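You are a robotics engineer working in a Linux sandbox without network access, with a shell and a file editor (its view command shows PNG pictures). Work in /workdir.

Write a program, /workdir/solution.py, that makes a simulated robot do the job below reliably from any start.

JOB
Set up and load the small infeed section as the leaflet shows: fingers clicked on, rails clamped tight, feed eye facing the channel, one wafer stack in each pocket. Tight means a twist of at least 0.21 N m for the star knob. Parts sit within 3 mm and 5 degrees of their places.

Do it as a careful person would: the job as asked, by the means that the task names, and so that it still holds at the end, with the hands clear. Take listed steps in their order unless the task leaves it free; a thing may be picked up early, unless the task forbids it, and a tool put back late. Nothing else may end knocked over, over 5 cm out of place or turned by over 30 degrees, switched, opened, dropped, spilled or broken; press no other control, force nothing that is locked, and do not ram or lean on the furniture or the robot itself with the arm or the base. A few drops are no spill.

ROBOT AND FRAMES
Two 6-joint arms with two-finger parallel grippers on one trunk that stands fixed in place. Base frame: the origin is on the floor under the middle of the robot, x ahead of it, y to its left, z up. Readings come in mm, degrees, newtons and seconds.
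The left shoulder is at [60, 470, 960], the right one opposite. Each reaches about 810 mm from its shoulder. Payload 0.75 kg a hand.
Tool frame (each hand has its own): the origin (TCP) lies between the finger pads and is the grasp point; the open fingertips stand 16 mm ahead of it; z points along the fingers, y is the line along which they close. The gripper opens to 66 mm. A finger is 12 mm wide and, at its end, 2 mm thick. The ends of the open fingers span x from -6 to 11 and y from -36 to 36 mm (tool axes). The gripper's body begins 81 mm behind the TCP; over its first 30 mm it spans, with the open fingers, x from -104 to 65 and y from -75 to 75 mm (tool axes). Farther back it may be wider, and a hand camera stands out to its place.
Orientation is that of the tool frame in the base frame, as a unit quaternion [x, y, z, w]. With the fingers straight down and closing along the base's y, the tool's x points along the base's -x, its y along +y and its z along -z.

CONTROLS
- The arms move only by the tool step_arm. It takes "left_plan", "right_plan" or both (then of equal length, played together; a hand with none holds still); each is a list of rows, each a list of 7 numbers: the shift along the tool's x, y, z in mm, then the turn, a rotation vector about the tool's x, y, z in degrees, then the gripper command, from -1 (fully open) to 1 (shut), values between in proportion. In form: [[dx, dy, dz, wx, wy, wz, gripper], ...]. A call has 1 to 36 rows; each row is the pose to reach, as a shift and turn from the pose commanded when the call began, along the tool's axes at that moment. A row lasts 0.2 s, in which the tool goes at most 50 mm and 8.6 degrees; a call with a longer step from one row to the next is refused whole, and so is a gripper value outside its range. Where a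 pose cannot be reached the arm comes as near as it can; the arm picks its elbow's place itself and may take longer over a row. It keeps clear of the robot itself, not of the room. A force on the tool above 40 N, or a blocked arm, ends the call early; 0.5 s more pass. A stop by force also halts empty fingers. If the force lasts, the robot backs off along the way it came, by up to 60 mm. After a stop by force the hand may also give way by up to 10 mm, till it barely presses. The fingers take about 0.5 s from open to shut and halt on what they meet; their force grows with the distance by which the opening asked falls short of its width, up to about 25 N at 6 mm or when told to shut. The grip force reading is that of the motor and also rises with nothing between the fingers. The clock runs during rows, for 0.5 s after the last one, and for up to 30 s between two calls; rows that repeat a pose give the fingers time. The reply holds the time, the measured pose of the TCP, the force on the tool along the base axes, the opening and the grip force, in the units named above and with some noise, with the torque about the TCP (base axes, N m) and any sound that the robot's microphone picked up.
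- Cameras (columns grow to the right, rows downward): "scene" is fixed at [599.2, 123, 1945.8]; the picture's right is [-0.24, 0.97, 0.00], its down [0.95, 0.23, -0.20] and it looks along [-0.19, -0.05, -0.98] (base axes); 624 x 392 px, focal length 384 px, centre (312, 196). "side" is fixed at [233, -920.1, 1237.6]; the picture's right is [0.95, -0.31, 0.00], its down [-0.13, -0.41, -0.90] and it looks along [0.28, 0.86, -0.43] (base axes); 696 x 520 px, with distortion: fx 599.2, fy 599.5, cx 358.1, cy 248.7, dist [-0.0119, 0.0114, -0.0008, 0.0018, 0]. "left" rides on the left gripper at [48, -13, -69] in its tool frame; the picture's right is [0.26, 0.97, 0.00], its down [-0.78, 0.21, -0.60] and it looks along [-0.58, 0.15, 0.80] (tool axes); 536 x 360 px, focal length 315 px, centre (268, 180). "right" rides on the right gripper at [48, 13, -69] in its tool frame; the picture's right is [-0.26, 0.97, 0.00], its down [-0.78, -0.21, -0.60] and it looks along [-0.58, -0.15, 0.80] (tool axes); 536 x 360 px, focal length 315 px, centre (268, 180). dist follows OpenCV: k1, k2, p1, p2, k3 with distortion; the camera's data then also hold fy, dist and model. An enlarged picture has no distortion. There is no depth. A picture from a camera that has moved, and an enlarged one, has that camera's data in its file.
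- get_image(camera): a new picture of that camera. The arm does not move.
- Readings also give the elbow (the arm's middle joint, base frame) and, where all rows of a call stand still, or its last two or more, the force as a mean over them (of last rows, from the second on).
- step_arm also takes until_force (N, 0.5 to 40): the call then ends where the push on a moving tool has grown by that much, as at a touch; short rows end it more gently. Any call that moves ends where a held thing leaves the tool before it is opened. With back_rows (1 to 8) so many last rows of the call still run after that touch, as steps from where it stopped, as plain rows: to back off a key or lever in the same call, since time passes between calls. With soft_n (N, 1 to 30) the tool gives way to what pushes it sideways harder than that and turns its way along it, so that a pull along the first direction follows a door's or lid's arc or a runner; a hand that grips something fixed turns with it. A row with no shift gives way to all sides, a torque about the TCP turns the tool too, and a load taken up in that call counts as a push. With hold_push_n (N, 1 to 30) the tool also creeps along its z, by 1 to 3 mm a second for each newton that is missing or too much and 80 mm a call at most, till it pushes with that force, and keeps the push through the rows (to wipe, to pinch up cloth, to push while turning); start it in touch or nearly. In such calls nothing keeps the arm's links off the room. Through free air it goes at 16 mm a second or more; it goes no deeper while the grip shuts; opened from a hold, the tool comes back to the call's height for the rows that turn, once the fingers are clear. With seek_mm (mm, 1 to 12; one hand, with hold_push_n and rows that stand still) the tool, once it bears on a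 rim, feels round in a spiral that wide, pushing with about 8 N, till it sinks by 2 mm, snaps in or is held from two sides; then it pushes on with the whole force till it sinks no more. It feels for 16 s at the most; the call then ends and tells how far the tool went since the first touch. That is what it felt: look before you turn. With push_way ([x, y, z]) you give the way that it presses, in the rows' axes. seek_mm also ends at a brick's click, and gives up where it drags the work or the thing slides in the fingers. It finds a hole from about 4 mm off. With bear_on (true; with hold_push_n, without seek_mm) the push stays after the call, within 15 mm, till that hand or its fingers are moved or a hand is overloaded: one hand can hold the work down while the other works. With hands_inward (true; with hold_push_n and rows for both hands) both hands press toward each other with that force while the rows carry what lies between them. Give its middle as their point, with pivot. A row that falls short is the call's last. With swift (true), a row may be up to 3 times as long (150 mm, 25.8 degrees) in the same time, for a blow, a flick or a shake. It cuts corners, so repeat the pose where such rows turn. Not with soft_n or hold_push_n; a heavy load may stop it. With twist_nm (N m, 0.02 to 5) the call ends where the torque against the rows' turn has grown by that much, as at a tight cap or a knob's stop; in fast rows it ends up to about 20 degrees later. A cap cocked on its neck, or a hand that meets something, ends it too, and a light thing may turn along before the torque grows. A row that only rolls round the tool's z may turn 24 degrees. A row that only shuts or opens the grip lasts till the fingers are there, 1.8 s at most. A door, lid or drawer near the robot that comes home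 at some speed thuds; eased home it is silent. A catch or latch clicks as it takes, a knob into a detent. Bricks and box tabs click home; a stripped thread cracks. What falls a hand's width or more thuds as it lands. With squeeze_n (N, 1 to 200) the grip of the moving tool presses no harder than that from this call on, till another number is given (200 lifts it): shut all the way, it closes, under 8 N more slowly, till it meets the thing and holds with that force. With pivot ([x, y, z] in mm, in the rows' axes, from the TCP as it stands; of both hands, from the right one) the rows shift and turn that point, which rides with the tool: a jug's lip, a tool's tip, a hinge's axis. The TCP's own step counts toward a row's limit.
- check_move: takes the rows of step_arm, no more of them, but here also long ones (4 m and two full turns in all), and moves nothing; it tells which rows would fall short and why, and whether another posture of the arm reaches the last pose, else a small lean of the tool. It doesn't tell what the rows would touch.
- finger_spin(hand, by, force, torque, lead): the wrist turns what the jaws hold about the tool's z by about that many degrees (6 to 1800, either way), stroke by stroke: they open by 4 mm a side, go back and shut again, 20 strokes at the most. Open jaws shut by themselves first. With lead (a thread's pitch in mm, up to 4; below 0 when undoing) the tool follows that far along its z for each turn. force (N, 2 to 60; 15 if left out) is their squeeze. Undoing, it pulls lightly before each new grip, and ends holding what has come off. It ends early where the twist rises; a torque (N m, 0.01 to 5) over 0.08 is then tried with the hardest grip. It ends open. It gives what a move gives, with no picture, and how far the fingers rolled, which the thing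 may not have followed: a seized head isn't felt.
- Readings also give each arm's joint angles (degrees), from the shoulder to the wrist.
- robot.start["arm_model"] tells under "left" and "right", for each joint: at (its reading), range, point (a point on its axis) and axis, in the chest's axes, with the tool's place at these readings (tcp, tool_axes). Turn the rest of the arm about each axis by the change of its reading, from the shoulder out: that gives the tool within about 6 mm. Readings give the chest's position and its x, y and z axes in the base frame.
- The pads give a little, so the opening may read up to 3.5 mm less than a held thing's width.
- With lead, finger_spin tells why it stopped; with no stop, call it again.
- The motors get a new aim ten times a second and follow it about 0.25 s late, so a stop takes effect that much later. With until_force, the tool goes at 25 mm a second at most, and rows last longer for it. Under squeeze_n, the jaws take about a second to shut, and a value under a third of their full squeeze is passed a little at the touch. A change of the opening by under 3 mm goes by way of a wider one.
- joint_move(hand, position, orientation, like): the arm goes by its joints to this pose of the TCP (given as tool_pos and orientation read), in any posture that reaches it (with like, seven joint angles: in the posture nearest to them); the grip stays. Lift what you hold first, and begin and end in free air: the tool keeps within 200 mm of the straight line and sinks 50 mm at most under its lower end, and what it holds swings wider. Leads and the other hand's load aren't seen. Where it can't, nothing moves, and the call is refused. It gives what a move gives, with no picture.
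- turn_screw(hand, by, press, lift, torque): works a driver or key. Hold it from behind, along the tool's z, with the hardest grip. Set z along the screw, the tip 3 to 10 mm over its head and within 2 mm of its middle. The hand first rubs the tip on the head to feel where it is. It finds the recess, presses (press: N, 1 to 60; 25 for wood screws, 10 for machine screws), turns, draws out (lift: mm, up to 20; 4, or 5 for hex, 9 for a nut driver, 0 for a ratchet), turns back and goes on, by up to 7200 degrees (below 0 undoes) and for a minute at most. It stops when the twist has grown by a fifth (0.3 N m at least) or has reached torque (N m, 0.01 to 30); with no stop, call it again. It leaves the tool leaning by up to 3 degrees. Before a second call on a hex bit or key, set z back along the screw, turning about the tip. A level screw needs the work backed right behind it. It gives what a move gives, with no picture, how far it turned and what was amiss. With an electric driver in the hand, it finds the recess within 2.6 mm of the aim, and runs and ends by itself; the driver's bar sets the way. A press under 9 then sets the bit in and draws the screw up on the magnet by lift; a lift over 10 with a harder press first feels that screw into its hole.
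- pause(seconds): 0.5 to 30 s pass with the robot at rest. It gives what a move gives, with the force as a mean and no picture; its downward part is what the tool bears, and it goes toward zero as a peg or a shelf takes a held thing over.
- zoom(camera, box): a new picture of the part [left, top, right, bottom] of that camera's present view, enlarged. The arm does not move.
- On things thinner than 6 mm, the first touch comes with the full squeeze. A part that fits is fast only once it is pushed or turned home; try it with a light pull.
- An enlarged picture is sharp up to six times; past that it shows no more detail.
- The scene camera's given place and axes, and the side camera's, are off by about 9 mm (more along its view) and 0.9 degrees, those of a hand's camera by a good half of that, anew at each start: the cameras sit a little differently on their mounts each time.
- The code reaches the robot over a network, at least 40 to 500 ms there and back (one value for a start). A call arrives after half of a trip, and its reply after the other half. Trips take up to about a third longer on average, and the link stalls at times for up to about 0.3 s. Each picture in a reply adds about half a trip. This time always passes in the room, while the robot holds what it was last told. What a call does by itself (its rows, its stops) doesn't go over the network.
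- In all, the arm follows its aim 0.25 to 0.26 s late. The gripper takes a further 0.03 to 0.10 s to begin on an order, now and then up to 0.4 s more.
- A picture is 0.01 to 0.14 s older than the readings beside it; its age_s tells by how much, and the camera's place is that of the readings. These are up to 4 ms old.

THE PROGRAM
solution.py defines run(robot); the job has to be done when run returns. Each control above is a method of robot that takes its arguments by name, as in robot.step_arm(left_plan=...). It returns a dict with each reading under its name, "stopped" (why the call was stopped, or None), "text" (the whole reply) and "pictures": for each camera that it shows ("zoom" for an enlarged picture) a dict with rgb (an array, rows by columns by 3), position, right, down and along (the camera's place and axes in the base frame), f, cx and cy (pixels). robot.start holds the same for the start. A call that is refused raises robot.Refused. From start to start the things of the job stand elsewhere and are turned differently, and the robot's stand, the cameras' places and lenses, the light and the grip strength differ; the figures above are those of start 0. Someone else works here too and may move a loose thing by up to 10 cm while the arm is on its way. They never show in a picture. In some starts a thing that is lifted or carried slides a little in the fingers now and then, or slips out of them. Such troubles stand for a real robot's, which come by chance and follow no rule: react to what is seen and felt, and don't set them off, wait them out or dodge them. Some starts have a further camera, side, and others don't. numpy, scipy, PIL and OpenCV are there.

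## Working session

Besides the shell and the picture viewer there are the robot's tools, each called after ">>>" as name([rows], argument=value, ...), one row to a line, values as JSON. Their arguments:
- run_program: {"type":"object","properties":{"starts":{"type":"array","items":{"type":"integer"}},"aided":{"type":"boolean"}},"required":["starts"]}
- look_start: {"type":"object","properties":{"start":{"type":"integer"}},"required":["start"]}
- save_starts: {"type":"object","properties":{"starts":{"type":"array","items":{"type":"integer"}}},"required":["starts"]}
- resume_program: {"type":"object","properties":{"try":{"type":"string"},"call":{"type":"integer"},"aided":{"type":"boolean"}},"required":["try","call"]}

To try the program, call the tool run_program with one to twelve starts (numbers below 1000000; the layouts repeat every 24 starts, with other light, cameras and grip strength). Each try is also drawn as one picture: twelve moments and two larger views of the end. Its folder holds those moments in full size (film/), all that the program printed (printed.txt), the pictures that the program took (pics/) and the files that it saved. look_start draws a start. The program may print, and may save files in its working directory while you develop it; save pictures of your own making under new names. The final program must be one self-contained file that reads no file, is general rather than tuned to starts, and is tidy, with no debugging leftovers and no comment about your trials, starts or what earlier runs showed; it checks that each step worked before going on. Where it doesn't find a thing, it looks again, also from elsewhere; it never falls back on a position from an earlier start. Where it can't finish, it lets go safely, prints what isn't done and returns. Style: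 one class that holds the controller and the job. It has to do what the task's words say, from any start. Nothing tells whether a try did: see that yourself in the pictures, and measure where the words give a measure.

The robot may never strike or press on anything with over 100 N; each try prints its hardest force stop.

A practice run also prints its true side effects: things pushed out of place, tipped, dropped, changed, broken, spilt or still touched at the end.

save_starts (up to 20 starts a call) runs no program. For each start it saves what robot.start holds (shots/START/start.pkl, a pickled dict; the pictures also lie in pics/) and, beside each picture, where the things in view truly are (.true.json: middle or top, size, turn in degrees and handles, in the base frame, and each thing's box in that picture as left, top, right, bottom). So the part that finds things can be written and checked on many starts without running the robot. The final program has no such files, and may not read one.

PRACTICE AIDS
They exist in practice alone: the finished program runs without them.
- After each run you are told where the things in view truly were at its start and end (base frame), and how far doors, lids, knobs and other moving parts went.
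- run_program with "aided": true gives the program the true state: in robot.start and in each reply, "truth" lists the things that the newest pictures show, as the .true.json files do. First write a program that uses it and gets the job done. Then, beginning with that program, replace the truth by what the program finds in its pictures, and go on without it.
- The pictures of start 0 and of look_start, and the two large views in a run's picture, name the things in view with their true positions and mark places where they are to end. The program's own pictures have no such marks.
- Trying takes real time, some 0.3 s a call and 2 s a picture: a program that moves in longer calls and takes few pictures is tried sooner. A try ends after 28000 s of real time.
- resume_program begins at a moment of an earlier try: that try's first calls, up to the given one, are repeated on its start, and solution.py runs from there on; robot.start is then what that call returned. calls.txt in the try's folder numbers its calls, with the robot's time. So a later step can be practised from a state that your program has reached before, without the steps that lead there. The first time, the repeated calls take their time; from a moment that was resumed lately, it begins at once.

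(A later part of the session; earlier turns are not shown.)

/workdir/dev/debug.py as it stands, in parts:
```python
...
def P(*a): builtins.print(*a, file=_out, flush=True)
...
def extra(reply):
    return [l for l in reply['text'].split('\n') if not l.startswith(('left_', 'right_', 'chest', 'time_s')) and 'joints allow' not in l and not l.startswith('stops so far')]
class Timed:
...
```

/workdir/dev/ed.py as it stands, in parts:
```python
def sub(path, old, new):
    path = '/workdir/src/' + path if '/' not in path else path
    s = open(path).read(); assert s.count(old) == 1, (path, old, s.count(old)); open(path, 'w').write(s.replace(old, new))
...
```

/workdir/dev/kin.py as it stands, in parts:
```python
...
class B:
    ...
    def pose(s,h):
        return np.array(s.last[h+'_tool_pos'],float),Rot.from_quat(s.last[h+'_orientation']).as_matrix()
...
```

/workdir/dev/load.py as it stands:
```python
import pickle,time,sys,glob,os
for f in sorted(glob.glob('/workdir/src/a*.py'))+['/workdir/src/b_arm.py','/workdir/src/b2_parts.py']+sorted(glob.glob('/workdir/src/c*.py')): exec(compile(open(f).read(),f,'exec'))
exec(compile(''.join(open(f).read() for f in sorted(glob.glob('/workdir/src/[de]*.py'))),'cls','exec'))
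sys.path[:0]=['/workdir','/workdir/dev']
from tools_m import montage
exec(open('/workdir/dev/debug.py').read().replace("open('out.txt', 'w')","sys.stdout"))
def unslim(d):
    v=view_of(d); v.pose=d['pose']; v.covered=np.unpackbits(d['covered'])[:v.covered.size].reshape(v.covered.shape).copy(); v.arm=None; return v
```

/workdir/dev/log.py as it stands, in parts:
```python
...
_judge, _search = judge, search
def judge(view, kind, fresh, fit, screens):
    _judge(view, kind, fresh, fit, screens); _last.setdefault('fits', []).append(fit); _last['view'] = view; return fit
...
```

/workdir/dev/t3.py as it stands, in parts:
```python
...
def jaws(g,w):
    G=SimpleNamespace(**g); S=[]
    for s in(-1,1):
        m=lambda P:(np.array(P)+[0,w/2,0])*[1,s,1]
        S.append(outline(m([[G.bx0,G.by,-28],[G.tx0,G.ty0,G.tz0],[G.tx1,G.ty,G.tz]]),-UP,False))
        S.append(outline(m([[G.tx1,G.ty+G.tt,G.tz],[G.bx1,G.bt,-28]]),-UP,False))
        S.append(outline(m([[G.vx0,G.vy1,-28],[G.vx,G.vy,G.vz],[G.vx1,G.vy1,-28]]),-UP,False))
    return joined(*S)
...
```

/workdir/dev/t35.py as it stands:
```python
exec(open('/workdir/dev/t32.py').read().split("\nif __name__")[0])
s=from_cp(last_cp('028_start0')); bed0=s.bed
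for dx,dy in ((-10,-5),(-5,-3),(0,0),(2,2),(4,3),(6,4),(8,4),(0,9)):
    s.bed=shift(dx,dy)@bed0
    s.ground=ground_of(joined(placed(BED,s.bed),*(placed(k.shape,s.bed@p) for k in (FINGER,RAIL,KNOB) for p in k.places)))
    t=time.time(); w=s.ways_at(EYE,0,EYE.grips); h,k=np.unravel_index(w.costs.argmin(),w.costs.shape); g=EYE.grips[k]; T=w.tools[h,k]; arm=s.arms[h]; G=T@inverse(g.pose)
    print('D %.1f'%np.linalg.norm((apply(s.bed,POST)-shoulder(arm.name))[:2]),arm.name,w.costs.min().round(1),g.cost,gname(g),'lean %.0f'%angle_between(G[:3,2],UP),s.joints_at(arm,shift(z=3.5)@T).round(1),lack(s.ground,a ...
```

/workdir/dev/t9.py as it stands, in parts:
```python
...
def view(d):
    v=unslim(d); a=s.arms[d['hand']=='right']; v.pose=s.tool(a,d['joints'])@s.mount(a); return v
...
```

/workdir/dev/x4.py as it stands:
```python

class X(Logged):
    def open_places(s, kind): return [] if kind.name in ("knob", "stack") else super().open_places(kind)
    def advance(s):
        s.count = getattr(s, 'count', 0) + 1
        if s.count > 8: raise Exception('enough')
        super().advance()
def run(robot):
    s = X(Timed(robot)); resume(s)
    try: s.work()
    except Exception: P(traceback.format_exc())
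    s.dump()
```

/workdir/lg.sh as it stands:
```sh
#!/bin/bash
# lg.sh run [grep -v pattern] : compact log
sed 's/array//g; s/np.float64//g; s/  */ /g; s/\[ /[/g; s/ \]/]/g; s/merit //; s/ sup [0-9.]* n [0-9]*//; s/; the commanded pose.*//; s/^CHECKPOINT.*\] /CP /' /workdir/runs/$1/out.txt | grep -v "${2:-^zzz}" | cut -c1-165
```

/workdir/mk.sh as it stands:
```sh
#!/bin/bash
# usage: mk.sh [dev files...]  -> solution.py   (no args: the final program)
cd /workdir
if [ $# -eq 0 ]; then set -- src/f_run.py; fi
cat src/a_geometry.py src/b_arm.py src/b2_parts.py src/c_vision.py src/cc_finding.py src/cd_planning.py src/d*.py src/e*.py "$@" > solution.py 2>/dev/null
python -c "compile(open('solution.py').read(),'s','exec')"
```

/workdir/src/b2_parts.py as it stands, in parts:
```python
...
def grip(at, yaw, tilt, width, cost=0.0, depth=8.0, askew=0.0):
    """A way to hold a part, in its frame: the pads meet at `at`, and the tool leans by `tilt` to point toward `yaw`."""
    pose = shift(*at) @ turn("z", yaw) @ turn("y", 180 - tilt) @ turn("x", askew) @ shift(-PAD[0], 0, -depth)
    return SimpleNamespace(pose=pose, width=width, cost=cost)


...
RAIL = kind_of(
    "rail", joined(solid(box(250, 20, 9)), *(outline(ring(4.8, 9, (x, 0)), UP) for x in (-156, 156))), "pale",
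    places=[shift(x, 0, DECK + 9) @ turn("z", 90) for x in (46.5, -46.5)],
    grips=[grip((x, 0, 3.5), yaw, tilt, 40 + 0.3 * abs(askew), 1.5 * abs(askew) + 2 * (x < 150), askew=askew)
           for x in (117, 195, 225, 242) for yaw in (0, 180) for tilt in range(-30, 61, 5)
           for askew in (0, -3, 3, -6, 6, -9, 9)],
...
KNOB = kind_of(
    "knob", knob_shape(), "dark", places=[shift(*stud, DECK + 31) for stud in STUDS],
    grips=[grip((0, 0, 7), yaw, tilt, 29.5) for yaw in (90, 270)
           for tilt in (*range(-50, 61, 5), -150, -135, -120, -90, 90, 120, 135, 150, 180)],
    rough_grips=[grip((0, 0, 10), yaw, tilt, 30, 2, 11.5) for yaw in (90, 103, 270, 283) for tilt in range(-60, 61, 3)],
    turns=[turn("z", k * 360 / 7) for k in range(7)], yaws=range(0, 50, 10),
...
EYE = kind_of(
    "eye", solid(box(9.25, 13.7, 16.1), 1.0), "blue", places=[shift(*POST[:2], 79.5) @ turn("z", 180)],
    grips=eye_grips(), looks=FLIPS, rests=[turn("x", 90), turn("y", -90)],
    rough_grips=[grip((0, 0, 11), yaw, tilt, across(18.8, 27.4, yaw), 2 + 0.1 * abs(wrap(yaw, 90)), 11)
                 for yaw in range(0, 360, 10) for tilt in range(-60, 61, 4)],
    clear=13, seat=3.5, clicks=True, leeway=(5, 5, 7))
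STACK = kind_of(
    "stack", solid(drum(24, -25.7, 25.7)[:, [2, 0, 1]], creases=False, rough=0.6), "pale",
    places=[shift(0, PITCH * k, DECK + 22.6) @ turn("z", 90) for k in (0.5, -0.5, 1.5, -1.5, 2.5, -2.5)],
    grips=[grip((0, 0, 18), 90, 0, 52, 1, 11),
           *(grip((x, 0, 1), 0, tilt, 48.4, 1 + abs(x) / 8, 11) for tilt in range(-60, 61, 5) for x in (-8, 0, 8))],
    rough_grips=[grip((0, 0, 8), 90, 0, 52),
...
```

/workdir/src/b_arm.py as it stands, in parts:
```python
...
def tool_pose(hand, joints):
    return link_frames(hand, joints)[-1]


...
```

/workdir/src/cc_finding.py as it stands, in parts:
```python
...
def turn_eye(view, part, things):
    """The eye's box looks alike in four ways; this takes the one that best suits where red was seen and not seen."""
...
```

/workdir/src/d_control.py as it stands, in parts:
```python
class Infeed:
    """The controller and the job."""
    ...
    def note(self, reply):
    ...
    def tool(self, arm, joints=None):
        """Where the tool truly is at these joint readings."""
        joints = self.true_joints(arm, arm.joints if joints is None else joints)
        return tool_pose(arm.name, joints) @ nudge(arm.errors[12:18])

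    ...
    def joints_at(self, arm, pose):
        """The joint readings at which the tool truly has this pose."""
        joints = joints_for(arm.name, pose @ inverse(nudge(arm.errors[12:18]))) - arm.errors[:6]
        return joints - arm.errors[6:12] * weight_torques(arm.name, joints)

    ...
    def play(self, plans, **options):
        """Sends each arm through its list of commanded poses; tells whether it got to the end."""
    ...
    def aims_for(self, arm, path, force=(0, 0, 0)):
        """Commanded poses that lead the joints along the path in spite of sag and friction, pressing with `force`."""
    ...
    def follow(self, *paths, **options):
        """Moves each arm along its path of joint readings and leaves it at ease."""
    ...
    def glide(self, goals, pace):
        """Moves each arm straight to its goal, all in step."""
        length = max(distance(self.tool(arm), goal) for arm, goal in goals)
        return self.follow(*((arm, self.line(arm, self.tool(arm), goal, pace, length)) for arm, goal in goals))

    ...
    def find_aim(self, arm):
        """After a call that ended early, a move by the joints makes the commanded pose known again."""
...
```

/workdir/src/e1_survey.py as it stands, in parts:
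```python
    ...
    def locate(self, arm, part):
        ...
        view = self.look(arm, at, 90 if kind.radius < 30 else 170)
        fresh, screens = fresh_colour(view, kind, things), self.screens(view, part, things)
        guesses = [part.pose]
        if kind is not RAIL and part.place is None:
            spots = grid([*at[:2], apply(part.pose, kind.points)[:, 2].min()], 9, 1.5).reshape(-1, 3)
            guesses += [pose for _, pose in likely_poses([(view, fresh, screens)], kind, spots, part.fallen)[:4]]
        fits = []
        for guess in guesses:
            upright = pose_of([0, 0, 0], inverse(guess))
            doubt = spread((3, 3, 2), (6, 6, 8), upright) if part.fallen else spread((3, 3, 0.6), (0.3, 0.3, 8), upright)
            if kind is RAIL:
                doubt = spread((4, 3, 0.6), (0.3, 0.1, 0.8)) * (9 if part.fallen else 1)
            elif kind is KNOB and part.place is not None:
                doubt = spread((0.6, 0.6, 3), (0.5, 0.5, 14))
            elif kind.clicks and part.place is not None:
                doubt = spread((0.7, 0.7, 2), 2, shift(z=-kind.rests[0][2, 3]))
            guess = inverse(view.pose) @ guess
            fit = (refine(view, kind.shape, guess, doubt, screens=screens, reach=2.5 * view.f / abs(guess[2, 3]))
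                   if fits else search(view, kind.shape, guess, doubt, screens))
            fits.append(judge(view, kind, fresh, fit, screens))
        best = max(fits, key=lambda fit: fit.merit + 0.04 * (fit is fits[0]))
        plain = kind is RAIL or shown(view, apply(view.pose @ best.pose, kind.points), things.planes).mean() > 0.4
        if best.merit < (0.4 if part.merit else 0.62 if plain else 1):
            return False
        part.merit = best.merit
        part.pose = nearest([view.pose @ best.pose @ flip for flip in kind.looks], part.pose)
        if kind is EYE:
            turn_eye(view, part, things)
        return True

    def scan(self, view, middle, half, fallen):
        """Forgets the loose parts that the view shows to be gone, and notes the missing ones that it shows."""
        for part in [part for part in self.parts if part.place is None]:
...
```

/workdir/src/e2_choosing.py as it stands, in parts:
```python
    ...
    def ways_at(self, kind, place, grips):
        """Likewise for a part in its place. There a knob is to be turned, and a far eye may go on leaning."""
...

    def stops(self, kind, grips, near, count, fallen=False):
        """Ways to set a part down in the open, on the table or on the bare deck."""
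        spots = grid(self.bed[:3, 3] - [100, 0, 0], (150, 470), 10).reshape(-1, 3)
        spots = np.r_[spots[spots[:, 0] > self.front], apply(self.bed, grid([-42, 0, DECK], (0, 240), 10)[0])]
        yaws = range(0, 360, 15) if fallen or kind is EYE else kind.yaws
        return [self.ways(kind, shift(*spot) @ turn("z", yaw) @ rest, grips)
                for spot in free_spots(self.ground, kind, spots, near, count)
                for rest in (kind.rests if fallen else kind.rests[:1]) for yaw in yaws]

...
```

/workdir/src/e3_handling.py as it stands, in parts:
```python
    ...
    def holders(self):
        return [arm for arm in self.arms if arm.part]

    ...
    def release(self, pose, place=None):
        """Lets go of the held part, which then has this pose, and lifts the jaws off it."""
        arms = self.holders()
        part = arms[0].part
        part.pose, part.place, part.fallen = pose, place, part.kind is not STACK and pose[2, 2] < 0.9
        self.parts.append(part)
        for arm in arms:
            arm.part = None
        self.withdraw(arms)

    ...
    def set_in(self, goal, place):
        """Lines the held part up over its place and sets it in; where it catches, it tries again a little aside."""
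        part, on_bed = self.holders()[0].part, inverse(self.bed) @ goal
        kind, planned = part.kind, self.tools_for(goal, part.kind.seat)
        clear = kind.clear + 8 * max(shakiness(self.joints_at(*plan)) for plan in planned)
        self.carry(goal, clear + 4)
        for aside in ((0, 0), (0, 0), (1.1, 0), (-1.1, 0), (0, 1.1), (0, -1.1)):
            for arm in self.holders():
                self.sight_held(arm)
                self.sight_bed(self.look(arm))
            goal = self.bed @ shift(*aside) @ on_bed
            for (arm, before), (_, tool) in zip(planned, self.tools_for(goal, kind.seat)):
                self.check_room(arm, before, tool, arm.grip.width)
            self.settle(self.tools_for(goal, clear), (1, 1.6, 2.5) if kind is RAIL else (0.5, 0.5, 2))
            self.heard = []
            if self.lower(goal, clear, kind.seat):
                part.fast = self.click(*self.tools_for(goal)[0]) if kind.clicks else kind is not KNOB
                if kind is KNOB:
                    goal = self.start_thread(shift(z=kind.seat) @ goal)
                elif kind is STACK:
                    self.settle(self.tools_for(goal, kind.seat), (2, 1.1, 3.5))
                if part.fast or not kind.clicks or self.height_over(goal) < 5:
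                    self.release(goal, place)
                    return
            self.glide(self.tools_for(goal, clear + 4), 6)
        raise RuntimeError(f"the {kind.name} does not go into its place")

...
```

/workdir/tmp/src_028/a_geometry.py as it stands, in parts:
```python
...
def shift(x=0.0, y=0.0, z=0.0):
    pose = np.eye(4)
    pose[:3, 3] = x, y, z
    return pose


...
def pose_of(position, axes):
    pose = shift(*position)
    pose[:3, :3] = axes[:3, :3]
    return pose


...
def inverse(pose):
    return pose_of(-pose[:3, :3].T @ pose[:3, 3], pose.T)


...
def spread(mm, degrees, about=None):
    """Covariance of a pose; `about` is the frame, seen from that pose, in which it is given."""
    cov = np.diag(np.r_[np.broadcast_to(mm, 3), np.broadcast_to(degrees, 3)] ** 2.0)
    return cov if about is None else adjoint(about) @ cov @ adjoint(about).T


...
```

```bash
cd /workdir && cat dev/ed.py && python - <<'EOF'
exec(open('/workdir/dev/ed.py').read())
sub('e1_survey.py','''            upright = pose_of([0, 0, 0], inverse(guess))
            doubt = spread((3, 3, 2), (6, 6, 8), upright) if part.fallen else spread((3, 3, 0.6), (0.3, 0.3, 8), upright)
            if kind is RAIL:
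                doubt = spread((4, 3, 0.6), (0.3, 0.1, 0.8)) * (9 if part.fallen else 1)
            elif kind is KNOB and part.place is not None:
                doubt = spread((0.6, 0.6, 3), (0.5, 0.5, 14))
            elif kind.clicks and part.place is not None:
                doubt = spread((0.7, 0.7, 2), 2, shift(z=-kind.rests[0][2, 3]))
            guess = inverse(view.pose) @ guess
''','''            doubt, guess = pose_doubt(part, guess), inverse(view.pose) @ guess
''')
sub('e1_survey.py','''        if kind is EYE:
            turn_eye(view, part, things)
        return True
''','''        if kind is EYE:
            turn_eye(view, part, things)
        elif kind is not RAIL:
            part.fallen = not is_upright(kind, part.pose)
        return True
''')
sub('cc_finding.py','''def judge(view''','''def is_upright(kind, pose):
    return (pose @ np.array(kind.turns))[:, 2, 2].max() > 0.95


def pose_doubt(part, guess):
    """The covariance of a part's pose round a guess of it."""
    kind, level = part.kind, pose_of([0, 0, 0], inverse(guess))
    if kind is RAIL:
        return spread((4, 3, 0.8), (0.3, 0.1, 0.8)) * (9 if part.fallen else 1)
    if kind is KNOB and part.place is not None:
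        return spread((0.6, 0.6, 3), (0.5, 0.5, 14))
    if kind.clicks and part.place is not None:
        return spread((0.7, 0.7, 2), 2, shift(z=-kind.rests[0][2, 3]))
    lean = 0.3 if is_upright(kind, guess) else 5
    return spread((3, 3, 0.9 if kind is STACK else 1.5), (lean, lean, 8), level)


def judge(view''')
sub('e3_handling.py','''part.pose, part.place, part.fallen = pose, place, part.kind is not STACK and pose[2, 2] < 0.9''','''part.pose, part.place, part.fallen = pose, place, not is_upright(part.kind, pose)''')
sub('e3_handling.py','''            goal = self.bed @ shift(*aside) @ on_bed
''','''            if kind is EYE:
                on_bed = inverse(self.bed) @ self.best_lean(self.holders()[0])
            goal = self.bed @ shift(*aside) @ on_bed
''')
sub('e2_choosing.py','''    def stops(self''','''    def best_lean(self, arm):
        """The pose in which the eye goes onto its post best, as it now sits in the jaws."""
        held = SimpleNamespace(pose=inverse(arm.hold), width=arm.grip.width, cost=0)
        return self.ways_at(EYE, 0, [held]).tools[int(arm is self.arms[1]), 0] @ arm.hold

    def stops(self''')
EOF
./mk.sh dev/debug.py dev/log.py dev/x4.py; python dev/t35.py
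```

```text
def sub(path, old, new):
    path = '/workdir/src/' + path if '/' not in path else path
    s = open(path).read(); assert s.count(old) == 1, (path, old, s.count(old)); open(path, 'w').write(s.replace(old, new))
def cut(path, start, end, new):
    path = '/workdir/src/' + path if '/' not in path else path
    s = open(path).read(); assert s.count(start) == 1, (path, start, s.count(start)); a = s.index(start); b = s.index(end, a + 1) if end else len(s); open(path, 'w').write(s[:a] + new + s[b:])
D 774.3 right 14.5 12.0 x2 tilt 61 head -141 lean 0 [ 34.9  68.1  36.3  14.   16.  -11.8] [-6. -5. -4. -1.  1. 15.] 0.3s
D 779.5 right 19.2 11.6 x3 tilt 64 head -143 lean 0 [35.4 69.1 36.1  7.3 11.7 -4.1] [-2.  2.  2.  4.  8. 21.] 0.3s
D 785.3 right 26.6 19.2 x4 tilt 61 head -145 lean 4 [35.9 69.8 35.2 -5.8 11.   9.9] [ 0.  2.  2.  4.  9. 21.] 0.2s
D 788.1 right 30.3 19.2 x3 tilt 54 head -145 lean 11 [35.9 69.8 35.  -5.  11.8  9.2] [-22.   1.   2.   3.   5.  21.] 0.1s
D 790.3 right 34.2 19.6 x3 tilt 52 head -143 lean 14 [35.3 69.7 36.1  8.7  9.2 -5.8] [ 0.  1.  2.  6.  8. 24.] 0.0s
D 793.8 left inf 0 x0 tilt 50 head -0 lean 0 [  44.2   74.9   18.7  -39.4   53.5 -123.4] [-11. -10.  -9.  -8.  -6.   9.] 0.1s
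D 795.4 left inf 0 x0 tilt 50 head -0 lean 0 [  44.1   74.9   18.7  -39.4   53.4 -123.6] [-11. -10.  -9.  -8.  -6.   9.] 0.0s
D 786.0 left 25.4 11.2 x2 tilt 56 head 145 lean 8 [36.5 69.9 35.2 -8.7  9.7  8.5] [ 1.  3.  3.  5. 10. 22.] 0.1s
```

```bash
cd /workdir; grep -c best_lean solution.py
```

```text
2
```

>>> resume_program(try="028_start0", call=318, aided=true)

```text
start 0: the program ran to its end; ended at 1277 s after 246 calls; force stops 4, the hardest at 40 N; side effects: none; picture: runs/031_start0/film.png
truly, at the start (base frame, mm): short guide rail middle [377.0, -34.0, 749.0], turned -94.0 degrees; short guide rail middle [459.0, 10.0, 749.0], turned -90.0 degrees; small wafer stack middle [578.0, -315.0, 764.0], turned -43.0 degrees; small wafer stack middle [478.0, -369.0, 764.0], turned 111.0 degrees; small wafer stack middle [448.0, -478.0, 764.0], turned -47.0 degrees; small wafer stack middle [405.0, -347.0, 764.0], turned -89.0 degrees; small wafer stack middle [774.0, -312.0, 764.0], turned -152.0 degrees; small wafer stack middle [673.0, -373.0, 764.0], turned -14.0 degrees; pusher finger middle [655.0, 353.0, 764.0], turned -80.0 degrees; pusher finger middle [517.0, 495.0, 764.0], turned 12.0 degrees; pusher finger middle [747.0, 413.0, 764.0], turned 25.0 degrees; pusher finger middle [694.0, 295.0, 764.0], turned 61.0 degrees; pusher finger middle [378.0, 474.0, 764.0], turned -145.0 degrees; pusher finger middle [387.0, 337.0, 764.0], turned 129.0 degrees; pusher finger middle [520.0, 16.0, 764.0], turned 68.0 degrees; star knob middle [373.0, 389.0, 753.0], turned 138.0 degrees
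truly, at the end (base frame, mm): short guide rail middle [380.0, -33.0, 749.0], turned -93.0 degrees; short guide rail middle [463.0, 9.0, 749.0], turned -91.0 degrees; small wafer stack middle [578.0, -315.0, 764.0], turned -43.0 degrees; small wafer stack middle [478.0, -369.0, 764.0], turned 111.0 degrees; small wafer stack middle [448.0, -478.0, 764.0], turned -47.0 degrees; small wafer stack middle [405.0, -347.0, 764.0], turned -89.0 degrees; small wafer stack middle [774.0, -312.0, 764.0], turned -152.0 degrees; small wafer stack middle [673.0, -373.0, 764.0], turned -14.0 degrees; pusher finger middle [605.0, 108.0, 797.0], turned -90.0 degrees; pusher finger middle [605.0, 30.0, 797.0], turned -90.0 degrees; pusher finger middle [605.0, 186.0, 795.0], turned -90.0 degrees; pusher finger middle [605.0, 264.0, 795.0], turned 89.0 degrees; pusher finger middle [605.0, -126.0, 796.0], turned -86.0 degrees; pusher finger middle [605.0, -48.0, 797.0], turned -88.0 degrees; pusher finger middle [605.0, -204.0, 795.0], turned -93.0 degrees; star knob middle [373.0, 389.0, 753.0], turned 138.0 degrees
```

```bash
cd /workdir && ./lg.sh 031_start0 'scan\|locate.*\(stack\|knob\)' | head -60
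```

```text
RESUMED /workdir/runs/030_start0/cp_318.pkl
CP 318 731.1
 locate v001 l rail True 0.78 [378.6 -28.9 748.3] yaw 86.8 tilt 0.0 moved [-0.7 2.6 -0.7] TRUE d [1.6 5.1 -0.7] 0.8 t0 
 locate v002 r rail True 0.76 [379.2 -30.3 748.3] yaw 86.9 tilt 0.0 moved [0.5 -1.4 0.1] TRUE d [2.2 3.7 -0.7] 0.9 t0 
 take [333 771] [(39.9, 25.2, ([1.8, -0.1, -1.9, -0.1, 0. , 0.1])), (40.9, 25.3, ([-1.6, -0.4, 0.3, 0. , -0. , -0.1]))]
 held v003 39.9 0.84 [-1.5 0.1 1.3 -0.1 0.3 0.5] 0.88 [-2.1 0.1 2.7 -1.2 -1.4 0.5] TRUE d [-1.5 3.8 -6.1] -0.5 t2
 bed v004 False 0.90 58 local [-0.01 1.26 0.58] learnt [0. 0. 0.]
 held v005 40.7 0.88 [-0.1 -0.3 -1.3 0.7 0.9 0.1] 0.89 [-0.1 -0.1 -1.6 1.2 0.9 -0.3] TRUE d [0.9 4.4 -1.2] 0.2 t2
 bed v006 False 0.74 57 local [0.18 -0.19 -0.06] learnt [0. 0. 0.]
 rub 0.7 (([1.7, -0.6, 33.5]), -2.4) (([-1.7, 0.1, 17.9]), -4.9) -> (([0.5, -0.2, 24.8]), -3.5) (([-1.3, 0.3, 23.1]), -5.2)
 ! [349 806] ['heard: pop']
 rub 0.7 (([3.3, -0.1, 25.1]), -2.0) (([-0.6, 0.6, 10.1]), -5.3) -> (([2.6, -2.1, 25.]), -2.3) (([-1.5, -1.2, 15.4]), -3.4)
 rub 1.6 (([2.6, -2.1, 25.]), -2.3) (([-1.5, -1.2, 15.4]), -3.4) -> (([-0.5, 1. , 16.8]), -6.0) (([-2.3, 1.5, 15.8]), -3.0)
 rub 0.7 (([1.2, 0.3, 7.1]), -1.9) (([0.2, 1. , 1.4]), -0.1) -> (([-0.2, 0.4, 3.6]), -3.5) (([0.4, 1. , 1.9]), -1.2)
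 rub 1.6 (([-0.2, 0.4, 3.6]), -3.5) (([0.4, 1. , 1.9]), -1.2) -> (([1. , -0.5, 3.5]), -2.7) (([1.4, 0.1, 0.5]), 0.2)
 lower [354 821] False (([1. , 0.6, 34.9]), -4.2) (([-0.1, 1.2, 37.4]), -2.2) -> (([1. , -0.5, 3.5]), -2.7) (([1.4, 0.1, 0.5]), 0.2)
 ! [355 822] ['stopped in row 2 (left hand): the force on the tool passed its limit at 40 N (the readings are from after the stop)
 held v007 39.9 0.86 [-0.1 0. 0.4 -0.1 1.5 0.2] 0.86 [-0.4 0.1 1.5 -1.1 -0.3 0.2] TRUE d [-1.9 3.1 -6.3] -0.2 t1
 bed v008 True 0.86 249 local [0.4 0.25 -0.45] learnt [0.09 0.08 -0.14]
 held v009 40.5 0.88 [0. 0. 0.1 0.6 -0.3 -0.3] 0.89 [-0. -0.1 0.3 0.7 -0.3 -0.4] TRUE d [0. 4.5 -0.2] 0.5 t1
 bed v010 True 0.85 101 local [0.19 -0.78 0.46] learnt [0.21 -0.24 0.08]
 rub 0.7 (([-0.9, -0.5, 25.5]), -4.1) (([1.8, 0.3, 34.5]), -2.8) -> (([-0.8, -1.3, 30.8]), -4.0) (([0.4, -0.5, 27.6]), -3.6)
 rub 1.6 (([-0.8, -1.3, 30.8]), -4.0) (([0.4, -0.5, 27.6]), -3.6) -> (([-0.6, -1. , 21.1]), -5.0) (([-0.6, -0.6, 22.5]), -3.3)
 rub 0.7 (([-2.2, 0.4, 11.5]), -7.6) (([1.2, 1.6, 23.3]), -3.1) -> (([0.5, -0.6, 19.8]), -3.0) (([3.1, 0.4, 25.6]), -2.0)
 rub 1.6 (([0.5, -0.6, 19.8]), -3.0) (([3.1, 0.4, 25.6]), -2.0) -> (([-1.3, -0.9, 17.2]), -4.6) (([-0.2, -0.1, 16.6]), -5.0)
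 rub 0.7 (([-0. , 0. , 1.2]), -3.4) (([1.8, 0.9, 7.5]), 0.2) -> (([2.1, -0.6, 15.2]), 5.8) (([-0.2, 0.4, 2.5]), -2.1)
 rub 1.6 (([2.1, -0.6, 15.2]), 5.8) (([-0.2, 0.4, 2.5]), -2.1) -> (([0.4, -0.3, 9.6]), -3.5) (([0.3, 0.6, 10.2]), -3.8)
 lower [378 868] False (([1.1, 1.2, 40.2]), -4.0) (([3.2, 1.9, 46.]), -1.6) -> (([0.4, -0.3, 9.6]), -3.5) (([0.3, 0.6, 10.2]), -3.8)
 held v011 40.0 0.85 [0.1 0. -0. 0. 1. 0.3] 0.85 [-0.4 -0. 1.5 -0.7 -0. 0.4] TRUE d [0.3 3.2 -2.7] -0.1 t1
 bed v012 False 0.86 56 local [-0.4 1.03 1.01] learnt [0. 0. 0.]
 held v013 40.4 0.89 [0.4 0.1 0.2 0.7 -0.2 -0.1] 0.91 [0.4 0. 0.4 1.2 0. -0.] TRUE d [0.9 3.7 0.3] 0.3 t1
 bed v014 False 0.70 50 local [-0.56 0.12 -0.18] learnt [0. 0. 0.]
#### PRINT Trying again: the right hand's grip has to be planned anew
CP 383 870.5
 lower [388 890] True (([0. , 0.3, 13.3]), -4.5) (([2.8, -0.7, 14.5]), -5.2) -> (([1.3, 0.6, 1.7]), -2.4) (([2.3, -0.1, 1.8]), -2.6)
 withdraw [390 894] [39.9, 40.5] [(46.0, 45.9), (47.8, 47.5)]
 locate v015 r finger True 0.84 [607. -201. 795.5] yaw -90.1 tilt 0.6 moved [0. -0.5 0.5] TRUE d [2. 3. 0.5] -0.1 t0 OFF [-0.6 0.3 0.9] yaw 179.6 tilt 0.6
 ! [402 921] ['heard: snap']
 click [402 921] True 1 [0.4 0.1 0.7] [10.1, 4.4, 8.4] pops 1
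CP 403 923.0
 locate v016 l rail True 0.78 [460.1 11.8 748.8] yaw 89.9 tilt 0.0 moved [-0.3 -0.5 -0.2] TRUE d [1.1 1.8 -0.2] -0.1 t0 
 locate v017 r rail True 0.70 [460.1 12.6 748.5] yaw 89.9 tilt 0.0 moved [0. 0.8 -0.3] TRUE d [1.1 2.6 -0.5] -0.1 t0 
 take [419 962] [(39.9, 25.4, ([-1.7, 1.3, -0.9, -0. , -0. , 0.1])), (40.9, 25.2, ([0.1, -0.1, -0.2, -0.1, 0. , -0.]))]
 held v018 39.9 0.91 [1.9 0.1 1.2 -0.8 -1.2 0.3] 0.90 [1.9 0.1 1.2 -0.9 -1.2 0.4] TRUE d [1.6 2.6 0.1] 0.1 t1
 bed v019 True 0.87 79 local [-0.14 0.4 0.37] learnt [-0.03 0.11 0.09]
 held v020 40.7 0.86 [-0.6 -0.1 -0.4 0.6 0.6 0.4] 0.87 [-0.6 -0.1 -0.4 0.8 0.5 0.3] TRUE d [1. 3.6 -0.5] 0.4 t1
 bed v021 False 1.00 21 local [-0.17 -0. 0.09] learnt [0. 0. 0.]
 rub 0.7 (([1.4, -0.4, 19.]), -3.4) (([0. , 0.6, 20.9]), -1.1) -> (([-0.2, -1.3, 12.9]), -4.6) (([-0.9, -0.2, 7.8]), -3.5)
 ! [437 999] ['stopped in row 14 (right hand): the force on the tool passed its limit at 40 N (the readings are from after the stop)
 rub 0.7 (([0.9, -1.2, 13.1]), -2.5) (([-1. , -0.3, 4.7]), -3.9) -> (([-0.1, -2. , 10.3]), -3.3) (([-0.4, -0.9, 4.9]), -2.0)
 rub 0.7 (([0.2, -0.8, 3.8]), -2.1) (([0.8, 0.3, 4.1]), 0.3) -> (([0.5, -0.4, 7.2]), -2.5) (([-0.3, 0.5, 1.4]), -0.4)
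 rub 1.6 (([0.5, -0.4, 7.2]), -2.5) (([-0.3, 0.5, 1.4]), -0.4) -> (([1.2, -1.9, 4.6]), -4.0) (([-0. , -1.1, 1.]), -0.6)
 lower [442 1010] False (([1.7, -2.2, 42.7]), -2.0) (([-3.7, -0.9, 25.]), -5.0) -> (([1.2, -1.9, 4.6]), -4.0) (([-0. , -1.1, 1.]), -0.6)
 held v022 39.9 0.84 [0.2 -0.1 -0.7 0.1 2.4 0.2] 0.83 [0.3 -0.1 -0.9 0. 2.7 0.2] TRUE d [0.5 3.3 -2.] -0.2 t2
 bed v023 True 0.69 94 local [0.05 0.22 -0.26] learnt [-0.03 0.06 -0.03]
 held v024 40.5 0.85 [-0. 0.1 0.3 0.8 -1.8 -0.2] 0.89 [-0.1 0.1 0.5 1.4 -2.2 -0.6] TRUE d [0.8 3.5 -2.] -0.0 t2
 bed v025 False 1.00 41 local [-0.31 -0.35 0.03] learnt [0. 0. 0.]
 rub 0.7 (([1.7, 0.2, 23.6]), -1.9) (([-1. , 0.5, 17.9]), -3.3) -> (([3.2, 0.1, 20.7]), -3.4) (([1.5, 0.3, 21.9]), -0.2)
 rub 1.6 (([3.2, 0.1, 20.7]), -3.4) (([1.5, 0.3, 21.9]), -0.2) -> (([-0.1, -1.2, 21.5]), -2.4) (([-1. , -0.9, 11.8]), -4.6)
 lower [458 1038] False (([2.7, -1.1, 33.8]), -4.4) (([0.4, -0.9, 35.9]), -0.8) -> (([-0.1, -1.2, 21.5]), -2.4) (([-1. , -0.9, 11.8]), -4.6)
```

```bash
cd /workdir && cat dev/x3.py dev/t31.py | cut -c1-260; ./lg.sh 031_start0 'scan\|locate\|rub\|held\|bed v' | sed -n '16,40p'
```

```text
def run(robot):
    s = Infeed(Timed(robot)); log = []
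    def go(tag, qs, arms=None, **o):
        try: s.play([(a, [tool_pose(a.name, q) for q in qs]) for a in arms or s.arms], **o)
        except robot.Refused as e: P(tag, e); raise
        for a in s.arms: log.append(dict(tag=tag, hand=a.name, cmd=qs[-1].copy(), q=a.joints.copy(), reply={k: v for k, v in s.reply.items() if k != 'pictures'}))
        if extra(s.reply): P(tag, extra(s.reply))
    for a in s.arms: s.find_aim(a)
    q = np.array([-10., 60, 26, 0, 55, 0]); E = np.eye(6)
    s.follow(*((a, list(np.linspace(a.joints, q, 14)[1:])) for a in s.arms))
    for tag, o in (('plain', {}), ('one', {}), ('tiny', {}), ('soft', dict(soft_n=30)), ('until', dict(until_force=40)), ('twist', dict(twist_nm=5)), ('swift', dict(swift=True)), ('pivot', dict(pivot=[0, 0, 0]))):
        try:
            for k in range(10):
                g = q + (k % 2 * 2 - 1) * (E[5] + 0.2 * E[0])
                go(tag, [g] if tag == 'one' else [g + 0.003 * j * E[0] for j in (3, 2, 1, 0)] if tag == 'tiny' else [g] * 4, **o)
        except robot.Refused:
            for a in s.arms: a.aim_known = False; s.find_aim(a)
    pickle.dump(log, open('log.pkl', 'wb'))
exec(open('/workdir/dev/load.py').read())
f=sorted(glob.glob('runs/*/log.pkl'))[-1]; log=pickle.load(open(f,'rb')); print(open(f.replace('log.pkl','out.txt')).read()[:1500])
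for tag in dict.fromkeys(l['tag'] for l in log):
    for h in HANDS:
        L=[l for l in log if l['tag']==tag and l['hand']==h]
        d=np.array([(l['q']-l['cmd']-dead_band(h,l['q'])[0])[2]+l['reply'][h+'_force'][0]/50 for l in L]); print('%-7s'%tag,h[0],d.round(1),'sd %.2f'%d.std(),'dt %.1f'%np.diff([l['reply']['time_s'] for l in L]).mean())
 ! [437 999] ['stopped in row 14 (right hand): the force on the tool passed its limit at 40 N (the readings are from after the stop)
 lower [442 1010] False (([1.7, -2.2, 42.7]), -2.0) (([-3.7, -0.9, 25.]), -5.0) -> (([1.2, -1.9, 4.6]), -4.0) (([-0. , -1.1, 1.]), -0.6)
 lower [458 1038] False (([2.7, -1.1, 33.8]), -4.4) (([0.4, -0.9, 35.9]), -0.8) -> (([-0.1, -1.2, 21.5]), -2.4) (([-1. , -0.9, 11.8]), -4.6)
#### PRINT Trying again: the right hand's grip has to be planned anew
CP 463 1040.5
 ! [465 1046] ['stopped in row 3 (right hand): the force on the tool passed its limit at 40 N (the readings are from after the stop)
CP 467 1048.1
 ! [469 1052] ['heard: pop, pop, pop, pop, pop, pop', 'stopped in row 4 (right hand): the force on the tool passed its limit at 40 N (the readings are from after the
CP 471 1053.3
 ! [472 1055] ['heard: snap']
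 ! [473 1060] ['heard: snap']
 lower [478 1074] True (([1.8, 0.1, 10.5]), -3.0) (([-1.5, -1. , 8.2]), -2.8) -> (([4.4, -0.1, 2.2]), -1.4) (([3.5, -1.1, 1.7]), 1.5)
 withdraw [480 1078] [40.0, 40.3] [(54.0, 54.0), (47.8, 48.2)]
 ! [551 1255] ['heard: pop']
 ! [552 1257] ['heard: snap']
 click [552 1257] True 4 [-1. -0.3 0.7] [-9.3, -2.6, 11.2] pops 7
CP 553 1259.1
 ! [562 1273] ['heard: pop']
 ! [563 1275] ['heard: snap']
 click [563 1275] True 4 [0.5 -0.1 0.7] [-11.6, -6.3, 11.8] pops 7
Traceback (most recent call last):
 File "solution.py", line 2094, in run
 try: s.work()
 ~~~~~~^^
 File "solution.py", line 1949, in work
```

```bash
cd /workdir && python dev/t31.py | cut -c1-120; sed -n '464,472p' runs/031_start0/calls.txt | cut -c1-400; ls runs/031_start0 | grep -v '^v\|^cp'
```

```text
plain   l [ 1.3 -0.4 -1.4 -0.9 -0.6 -1.1  0.3 -0.8 -0.4 -0.7] sd 0.72 dt 1.8
plain   r [-1.6 -1.1 -1.6 -1.1 -0.4 -0.5  0.2  0.7  0.6  1.1] sd 0.93 dt 1.8
one     l [-0.6 -0.1 -0.4 -1.6 -0.8 -1.3 -1.3 -1.1 -2.3 -1.2] sd 0.59 dt 1.3
one     r [-0.4 -1.3  0.1 -1.   0.8  0.2 -0.6  0.2 -0.3 -0.9] sd 0.63 dt 1.3
tiny    l [-2.  -1.2  0.7 -0.4 -0.3 -0.1 -1.8 -2.8 -1.6 -2.3] sd 1.05 dt 1.7
tiny    r [-0.9 -0.2 -0.8  0.1 -0.5 -2.7 -2.1 -1.6 -1.3 -2.4] sd 0.91 dt 1.7
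soft    l [-1.1 -1.  -1.2 -0.7 -1.5 -1.5 -1.5 -1.5 -1.5 -1. ] sd 0.27 dt 1.8
soft    r [-1.2 -2.2 -2.1 -1.9 -2.3 -1.8 -1.7 -1.8 -2.1 -4.1] sd 0.73 dt 1.8
until   l [-1.6 -0.3 -1.5 -1.8 -1.7 -2.4 -1.9 -1.7 -1.9 -1.8] sd 0.53 dt 1.8
until   r [-2.9 -1.8 -3.3 -2.9 -2.5 -3.6 -2.6 -3.9 -3.5 -2.2] sd 0.62 dt 1.8
twist   l [-2.5 -1.4 -1.1 -1.8 -1.9 -2.2 -2.2 -2.  -1.4 -2. ] sd 0.41 dt 1.8
twist   r [-2.7 -1.5 -2.9 -1.9 -1.4 -3.3 -4.1 -2.1 -1.5 -1.8] sd 0.84 dt 1.8
swift   l [-2.6 -1.8 -1.1 -1.5 -3.6 -3.  -4.4 -4.8 -3.7 -3. ] sd 1.15 dt 1.8
swift   r [-1.9 -1.  -3.2 -2.8 -3.1 -4.7 -3.8 -5.2 -4.7 -3.8] sd 1.26 dt 1.8
pivot   l [-2.7 -2.8 -4.9 -3.9 -4.6 -3.6 -5.1 -3.4 -2.2 -2.2] sd 1.04 dt 1.8
pivot   r [-6.1 -7.  -4.6 -4.1 -4.1 -3.  -2.6 -2.2 -3.8 -2.8] sd 1.47 dt 1.8
464 1045.1 s step_arm
465 1046.3 s step_arm
466 1047.2 s joint_move
467 1048.1 s joint_move
468 1050.1 s step_arm
469 1051.5 s step_arm
470 1052.4 s joint_move
471 1053.3 s joint_move
472 1055.1 s step_arm
calls.txt
data.pkl
film
film.png
out.txt
pics
printed.txt
solution.py
```

```bash
cd /workdir && cat > dev/x5.py <<'EOF'
def run(robot):
    s = Infeed(Timed(robot)); dice = np.random.default_rng(1)
    for a in s.arms: s.find_aim(a)
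    q = np.array([-10., 60, 27, 0, 55, 0])
    s.follow(*((a, list(np.linspace(a.joints, q, 14)[1:])) for a in s.arms))
    home = [tool_pose(a.name, q) for a in s.arms]
    zs = [20, 10, 0, -10, 5, 20, 10, 0, -10, -20, 0, -5, -10, 10]
    for tag in ('follow', 'one', 'jm', 'jmease', 'one+zero'):
        for a in s.arms: a.aim_known = False; s.find_aim(a)
        E = []; t = s.reply['time_s']
        for z in zs:
            goals = [(a, shift(z=z) @ h) for a, h in zip(s.arms, home)]
            if tag == 'follow': s.glide(goals, 4)
            elif tag.startswith('one'):
                s.play([(a, s.aims_for(a, [s.joints_at(a, g)])) for a, g in goals])
                if tag != 'one': s.play([(a, [a.aim] * 3) for a in s.arms])
            else:
                for a, g in goals:
                    aim = s.aims_for(a, [s.joints_at(a, g)])[0]
                    s.note(s.robot.joint_move(hand=a.name, position=aim[:3, 3].tolist(), like=np.insert(a.joints, 2, 0).tolist(), orientation=Rotation.from_matrix(aim[:3, :3]).as_quat().tolist())); a.aim = aim
                    if tag == 'jmease': a.aim_known = False; s.find_aim(a)
            E += [np.r_[(s.tool(a) - g)[:3, 3], (a.joints - s.joints_at(a, g))[[1, 2, 4]], s.reply[a.name + '_force'][0]] for a, g in goals]
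            if extra(s.reply): P(extra(s.reply))
        E = np.array(E); P(tag, 'dt %.1f' % ((s.reply['time_s'] - t) / len(zs)), 'mean', E.mean(0), 'sd', E.std(0)); P('  z', E[::2, 2].round(1), E[1::2, 2].round(1))
EOF
./mk.sh dev/debug.py dev/x5.py
```

```text
(no output)
```

>>> run_program(starts=[1], aided=true)

```text
start 1: the program ran to its end; ended at 220 s after 153 calls; force stops 0; side effects: none; picture: runs/032_start1/film.png
truly, at the start (base frame, mm): short guide rail middle [301.0, -14.0, 749.0], turned -91.0 degrees; short guide rail middle [370.0, -16.0, 749.0], turned -90.0 degrees; small wafer stack middle [306.0, -524.0, 764.0], turned 66.0 degrees; small wafer stack middle [496.0, -342.0, 764.0], turned 104.0 degrees; small wafer stack middle [633.0, -380.0, 764.0], turned 158.0 degrees; small wafer stack middle [633.0, -135.0, 764.0], turned -68.0 degrees; small wafer stack middle [411.0, -540.0, 764.0], turned 174.0 degrees; small wafer stack middle [390.0, -396.0, 764.0], turned -9.0 degrees; pusher finger middle [672.0, 379.0, 764.0], turned -78.0 degrees; pusher finger middle [609.0, 334.0, 764.0], turned 101.0 degrees; pusher finger middle [508.0, 286.0, 764.0], turned 22.0 degrees; pusher finger middle [579.0, 380.0, 764.0], turned -4.0 degrees; pusher finger middle [317.0, 399.0, 764.0], turned 8.0 degrees; pusher finger middle [369.0, 392.0, 764.0], turned -72.0 degrees; pusher finger middle [448.0, 393.0, 764.0], turned 75.0 degrees; star knob middle [492.0, 331.0, 753.0], turned -83.0 degrees
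truly, at the end (base frame, mm): short guide rail middle [301.0, -14.0, 749.0], turned -91.0 degrees; short guide rail middle [370.0, -16.0, 749.0], turned -90.0 degrees; small wafer stack middle [306.0, -524.0, 764.0], turned 66.0 degrees; small wafer stack middle [496.0, -342.0, 764.0], turned 104.0 degrees; small wafer stack middle [633.0, -380.0, 764.0], turned 158.0 degrees; small wafer stack middle [633.0, -135.0, 764.0], turned -68.0 degrees; small wafer stack middle [411.0, -540.0, 764.0], turned 174.0 degrees; small wafer stack middle [390.0, -396.0, 764.0], turned -9.0 degrees; pusher finger middle [672.0, 379.0, 764.0], turned -78.0 degrees; pusher finger middle [609.0, 334.0, 764.0], turned 101.0 degrees; pusher finger middle [508.0, 286.0, 764.0], turned 22.0 degrees; pusher finger middle [579.0, 380.0, 764.0], turned -4.0 degrees; pusher finger middle [317.0, 399.0, 764.0], turned 8.0 degrees; pusher finger middle [369.0, 392.0, 764.0], turned -72.0 degrees; pusher finger middle [448.0, 393.0, 764.0], turned 75.0 degrees; star knob middle [492.0, 331.0, 753.0], turned -83.0 degrees
```

```bash
cd /workdir && cat runs/032_start1/out.txt | sed 's/  */ /g' | cut -c1-250 | uniq
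```

```text
follow dt 2.8 mean [ 0.01 -0.01 0.91 -0.08 0.01 -0.02 2.87] sd [ 0.68 0.42 6.8 0.37 0.84 0.53 16.66]
 z [ 0.2 -4.8 1.4 1.3 10.7 11.1 13.1 -5.3 0. 0.4 -0.1 6.3 -3.4 6.7] [ 7.3 6.3 2.7 -3.2 -8.1 -4.5 -7.1 -3.8 13.1 -1.8 7.2 -5.9 0.6 -15.2]
one dt 1.2 mean [-0.38 0.18 -0.44 -0.26 0.6 -0.32 8.74] sd [ 0.91 0.51 3.5 0.43 1.08 0.65 25.27]
 z [ 0.5 0.4 6.2 2. -4.3 -1.7 1.2 1.9 1.9 -6.2 -2.7 3.4 2.2 0.6] [ -0.2 -0.7 2.1 0.2 1. 0.7 -1.7 0.4 0.6 -11.1 -6.8 0.9 -5.5 1.6]
jm dt 2.5 mean [ 0.13 -0.01 0.71 -0.05 -0. -0.03 7.31] sd [ 0.39 0.38 2.55 0.26 0.61 0.45 21.64]
 z [-0.5 2.4 2.2 0.2 -5.2 -0.4 2.3 4.9 1.8 0. -0.5 6. 5.6 -0.5] [ 1.2 0.5 0.6 2.5 2. 0.7 -0.6 0.9 -4.2 -4.7 1.4 -0.3 0.1 0.9]
jmease dt 4.9 mean [ 0.27 0.14 0.91 0.04 -0.21 0.06 4.81] sd [ 0.4 0.39 5.57 0.41 1.14 0.78 15.67]
 z [15. -0.5 9.3 3.7 0.7 -6.9 1.1 1.1 -3.6 1.4 6.5 0.3 1.9 -4.2] [-11.9 -2.4 10.6 3.2 -2.7 0.4 -2.9 3.1 0.4 2.7 -3.7 -1.5 9.5 -5.3]
one+zero dt 2.8 mean [ 0.13 -0.15 0. 0.01 0. -0.06 6.81] sd [ 0.56 0.4 2.33 0.34 0.77 0.44 23.06]
 z [-4.9 1.4 1.7 1.9 -0.3 -0.1 2.3 3. -2.2 1. -4.6 -2.9 1.9 0.2] [ 0.9 0. 1. 1.7 1. -0.1 0.5 0.5 2.9 0.7 -6.9 -0.1 1.3 -1.9]
```

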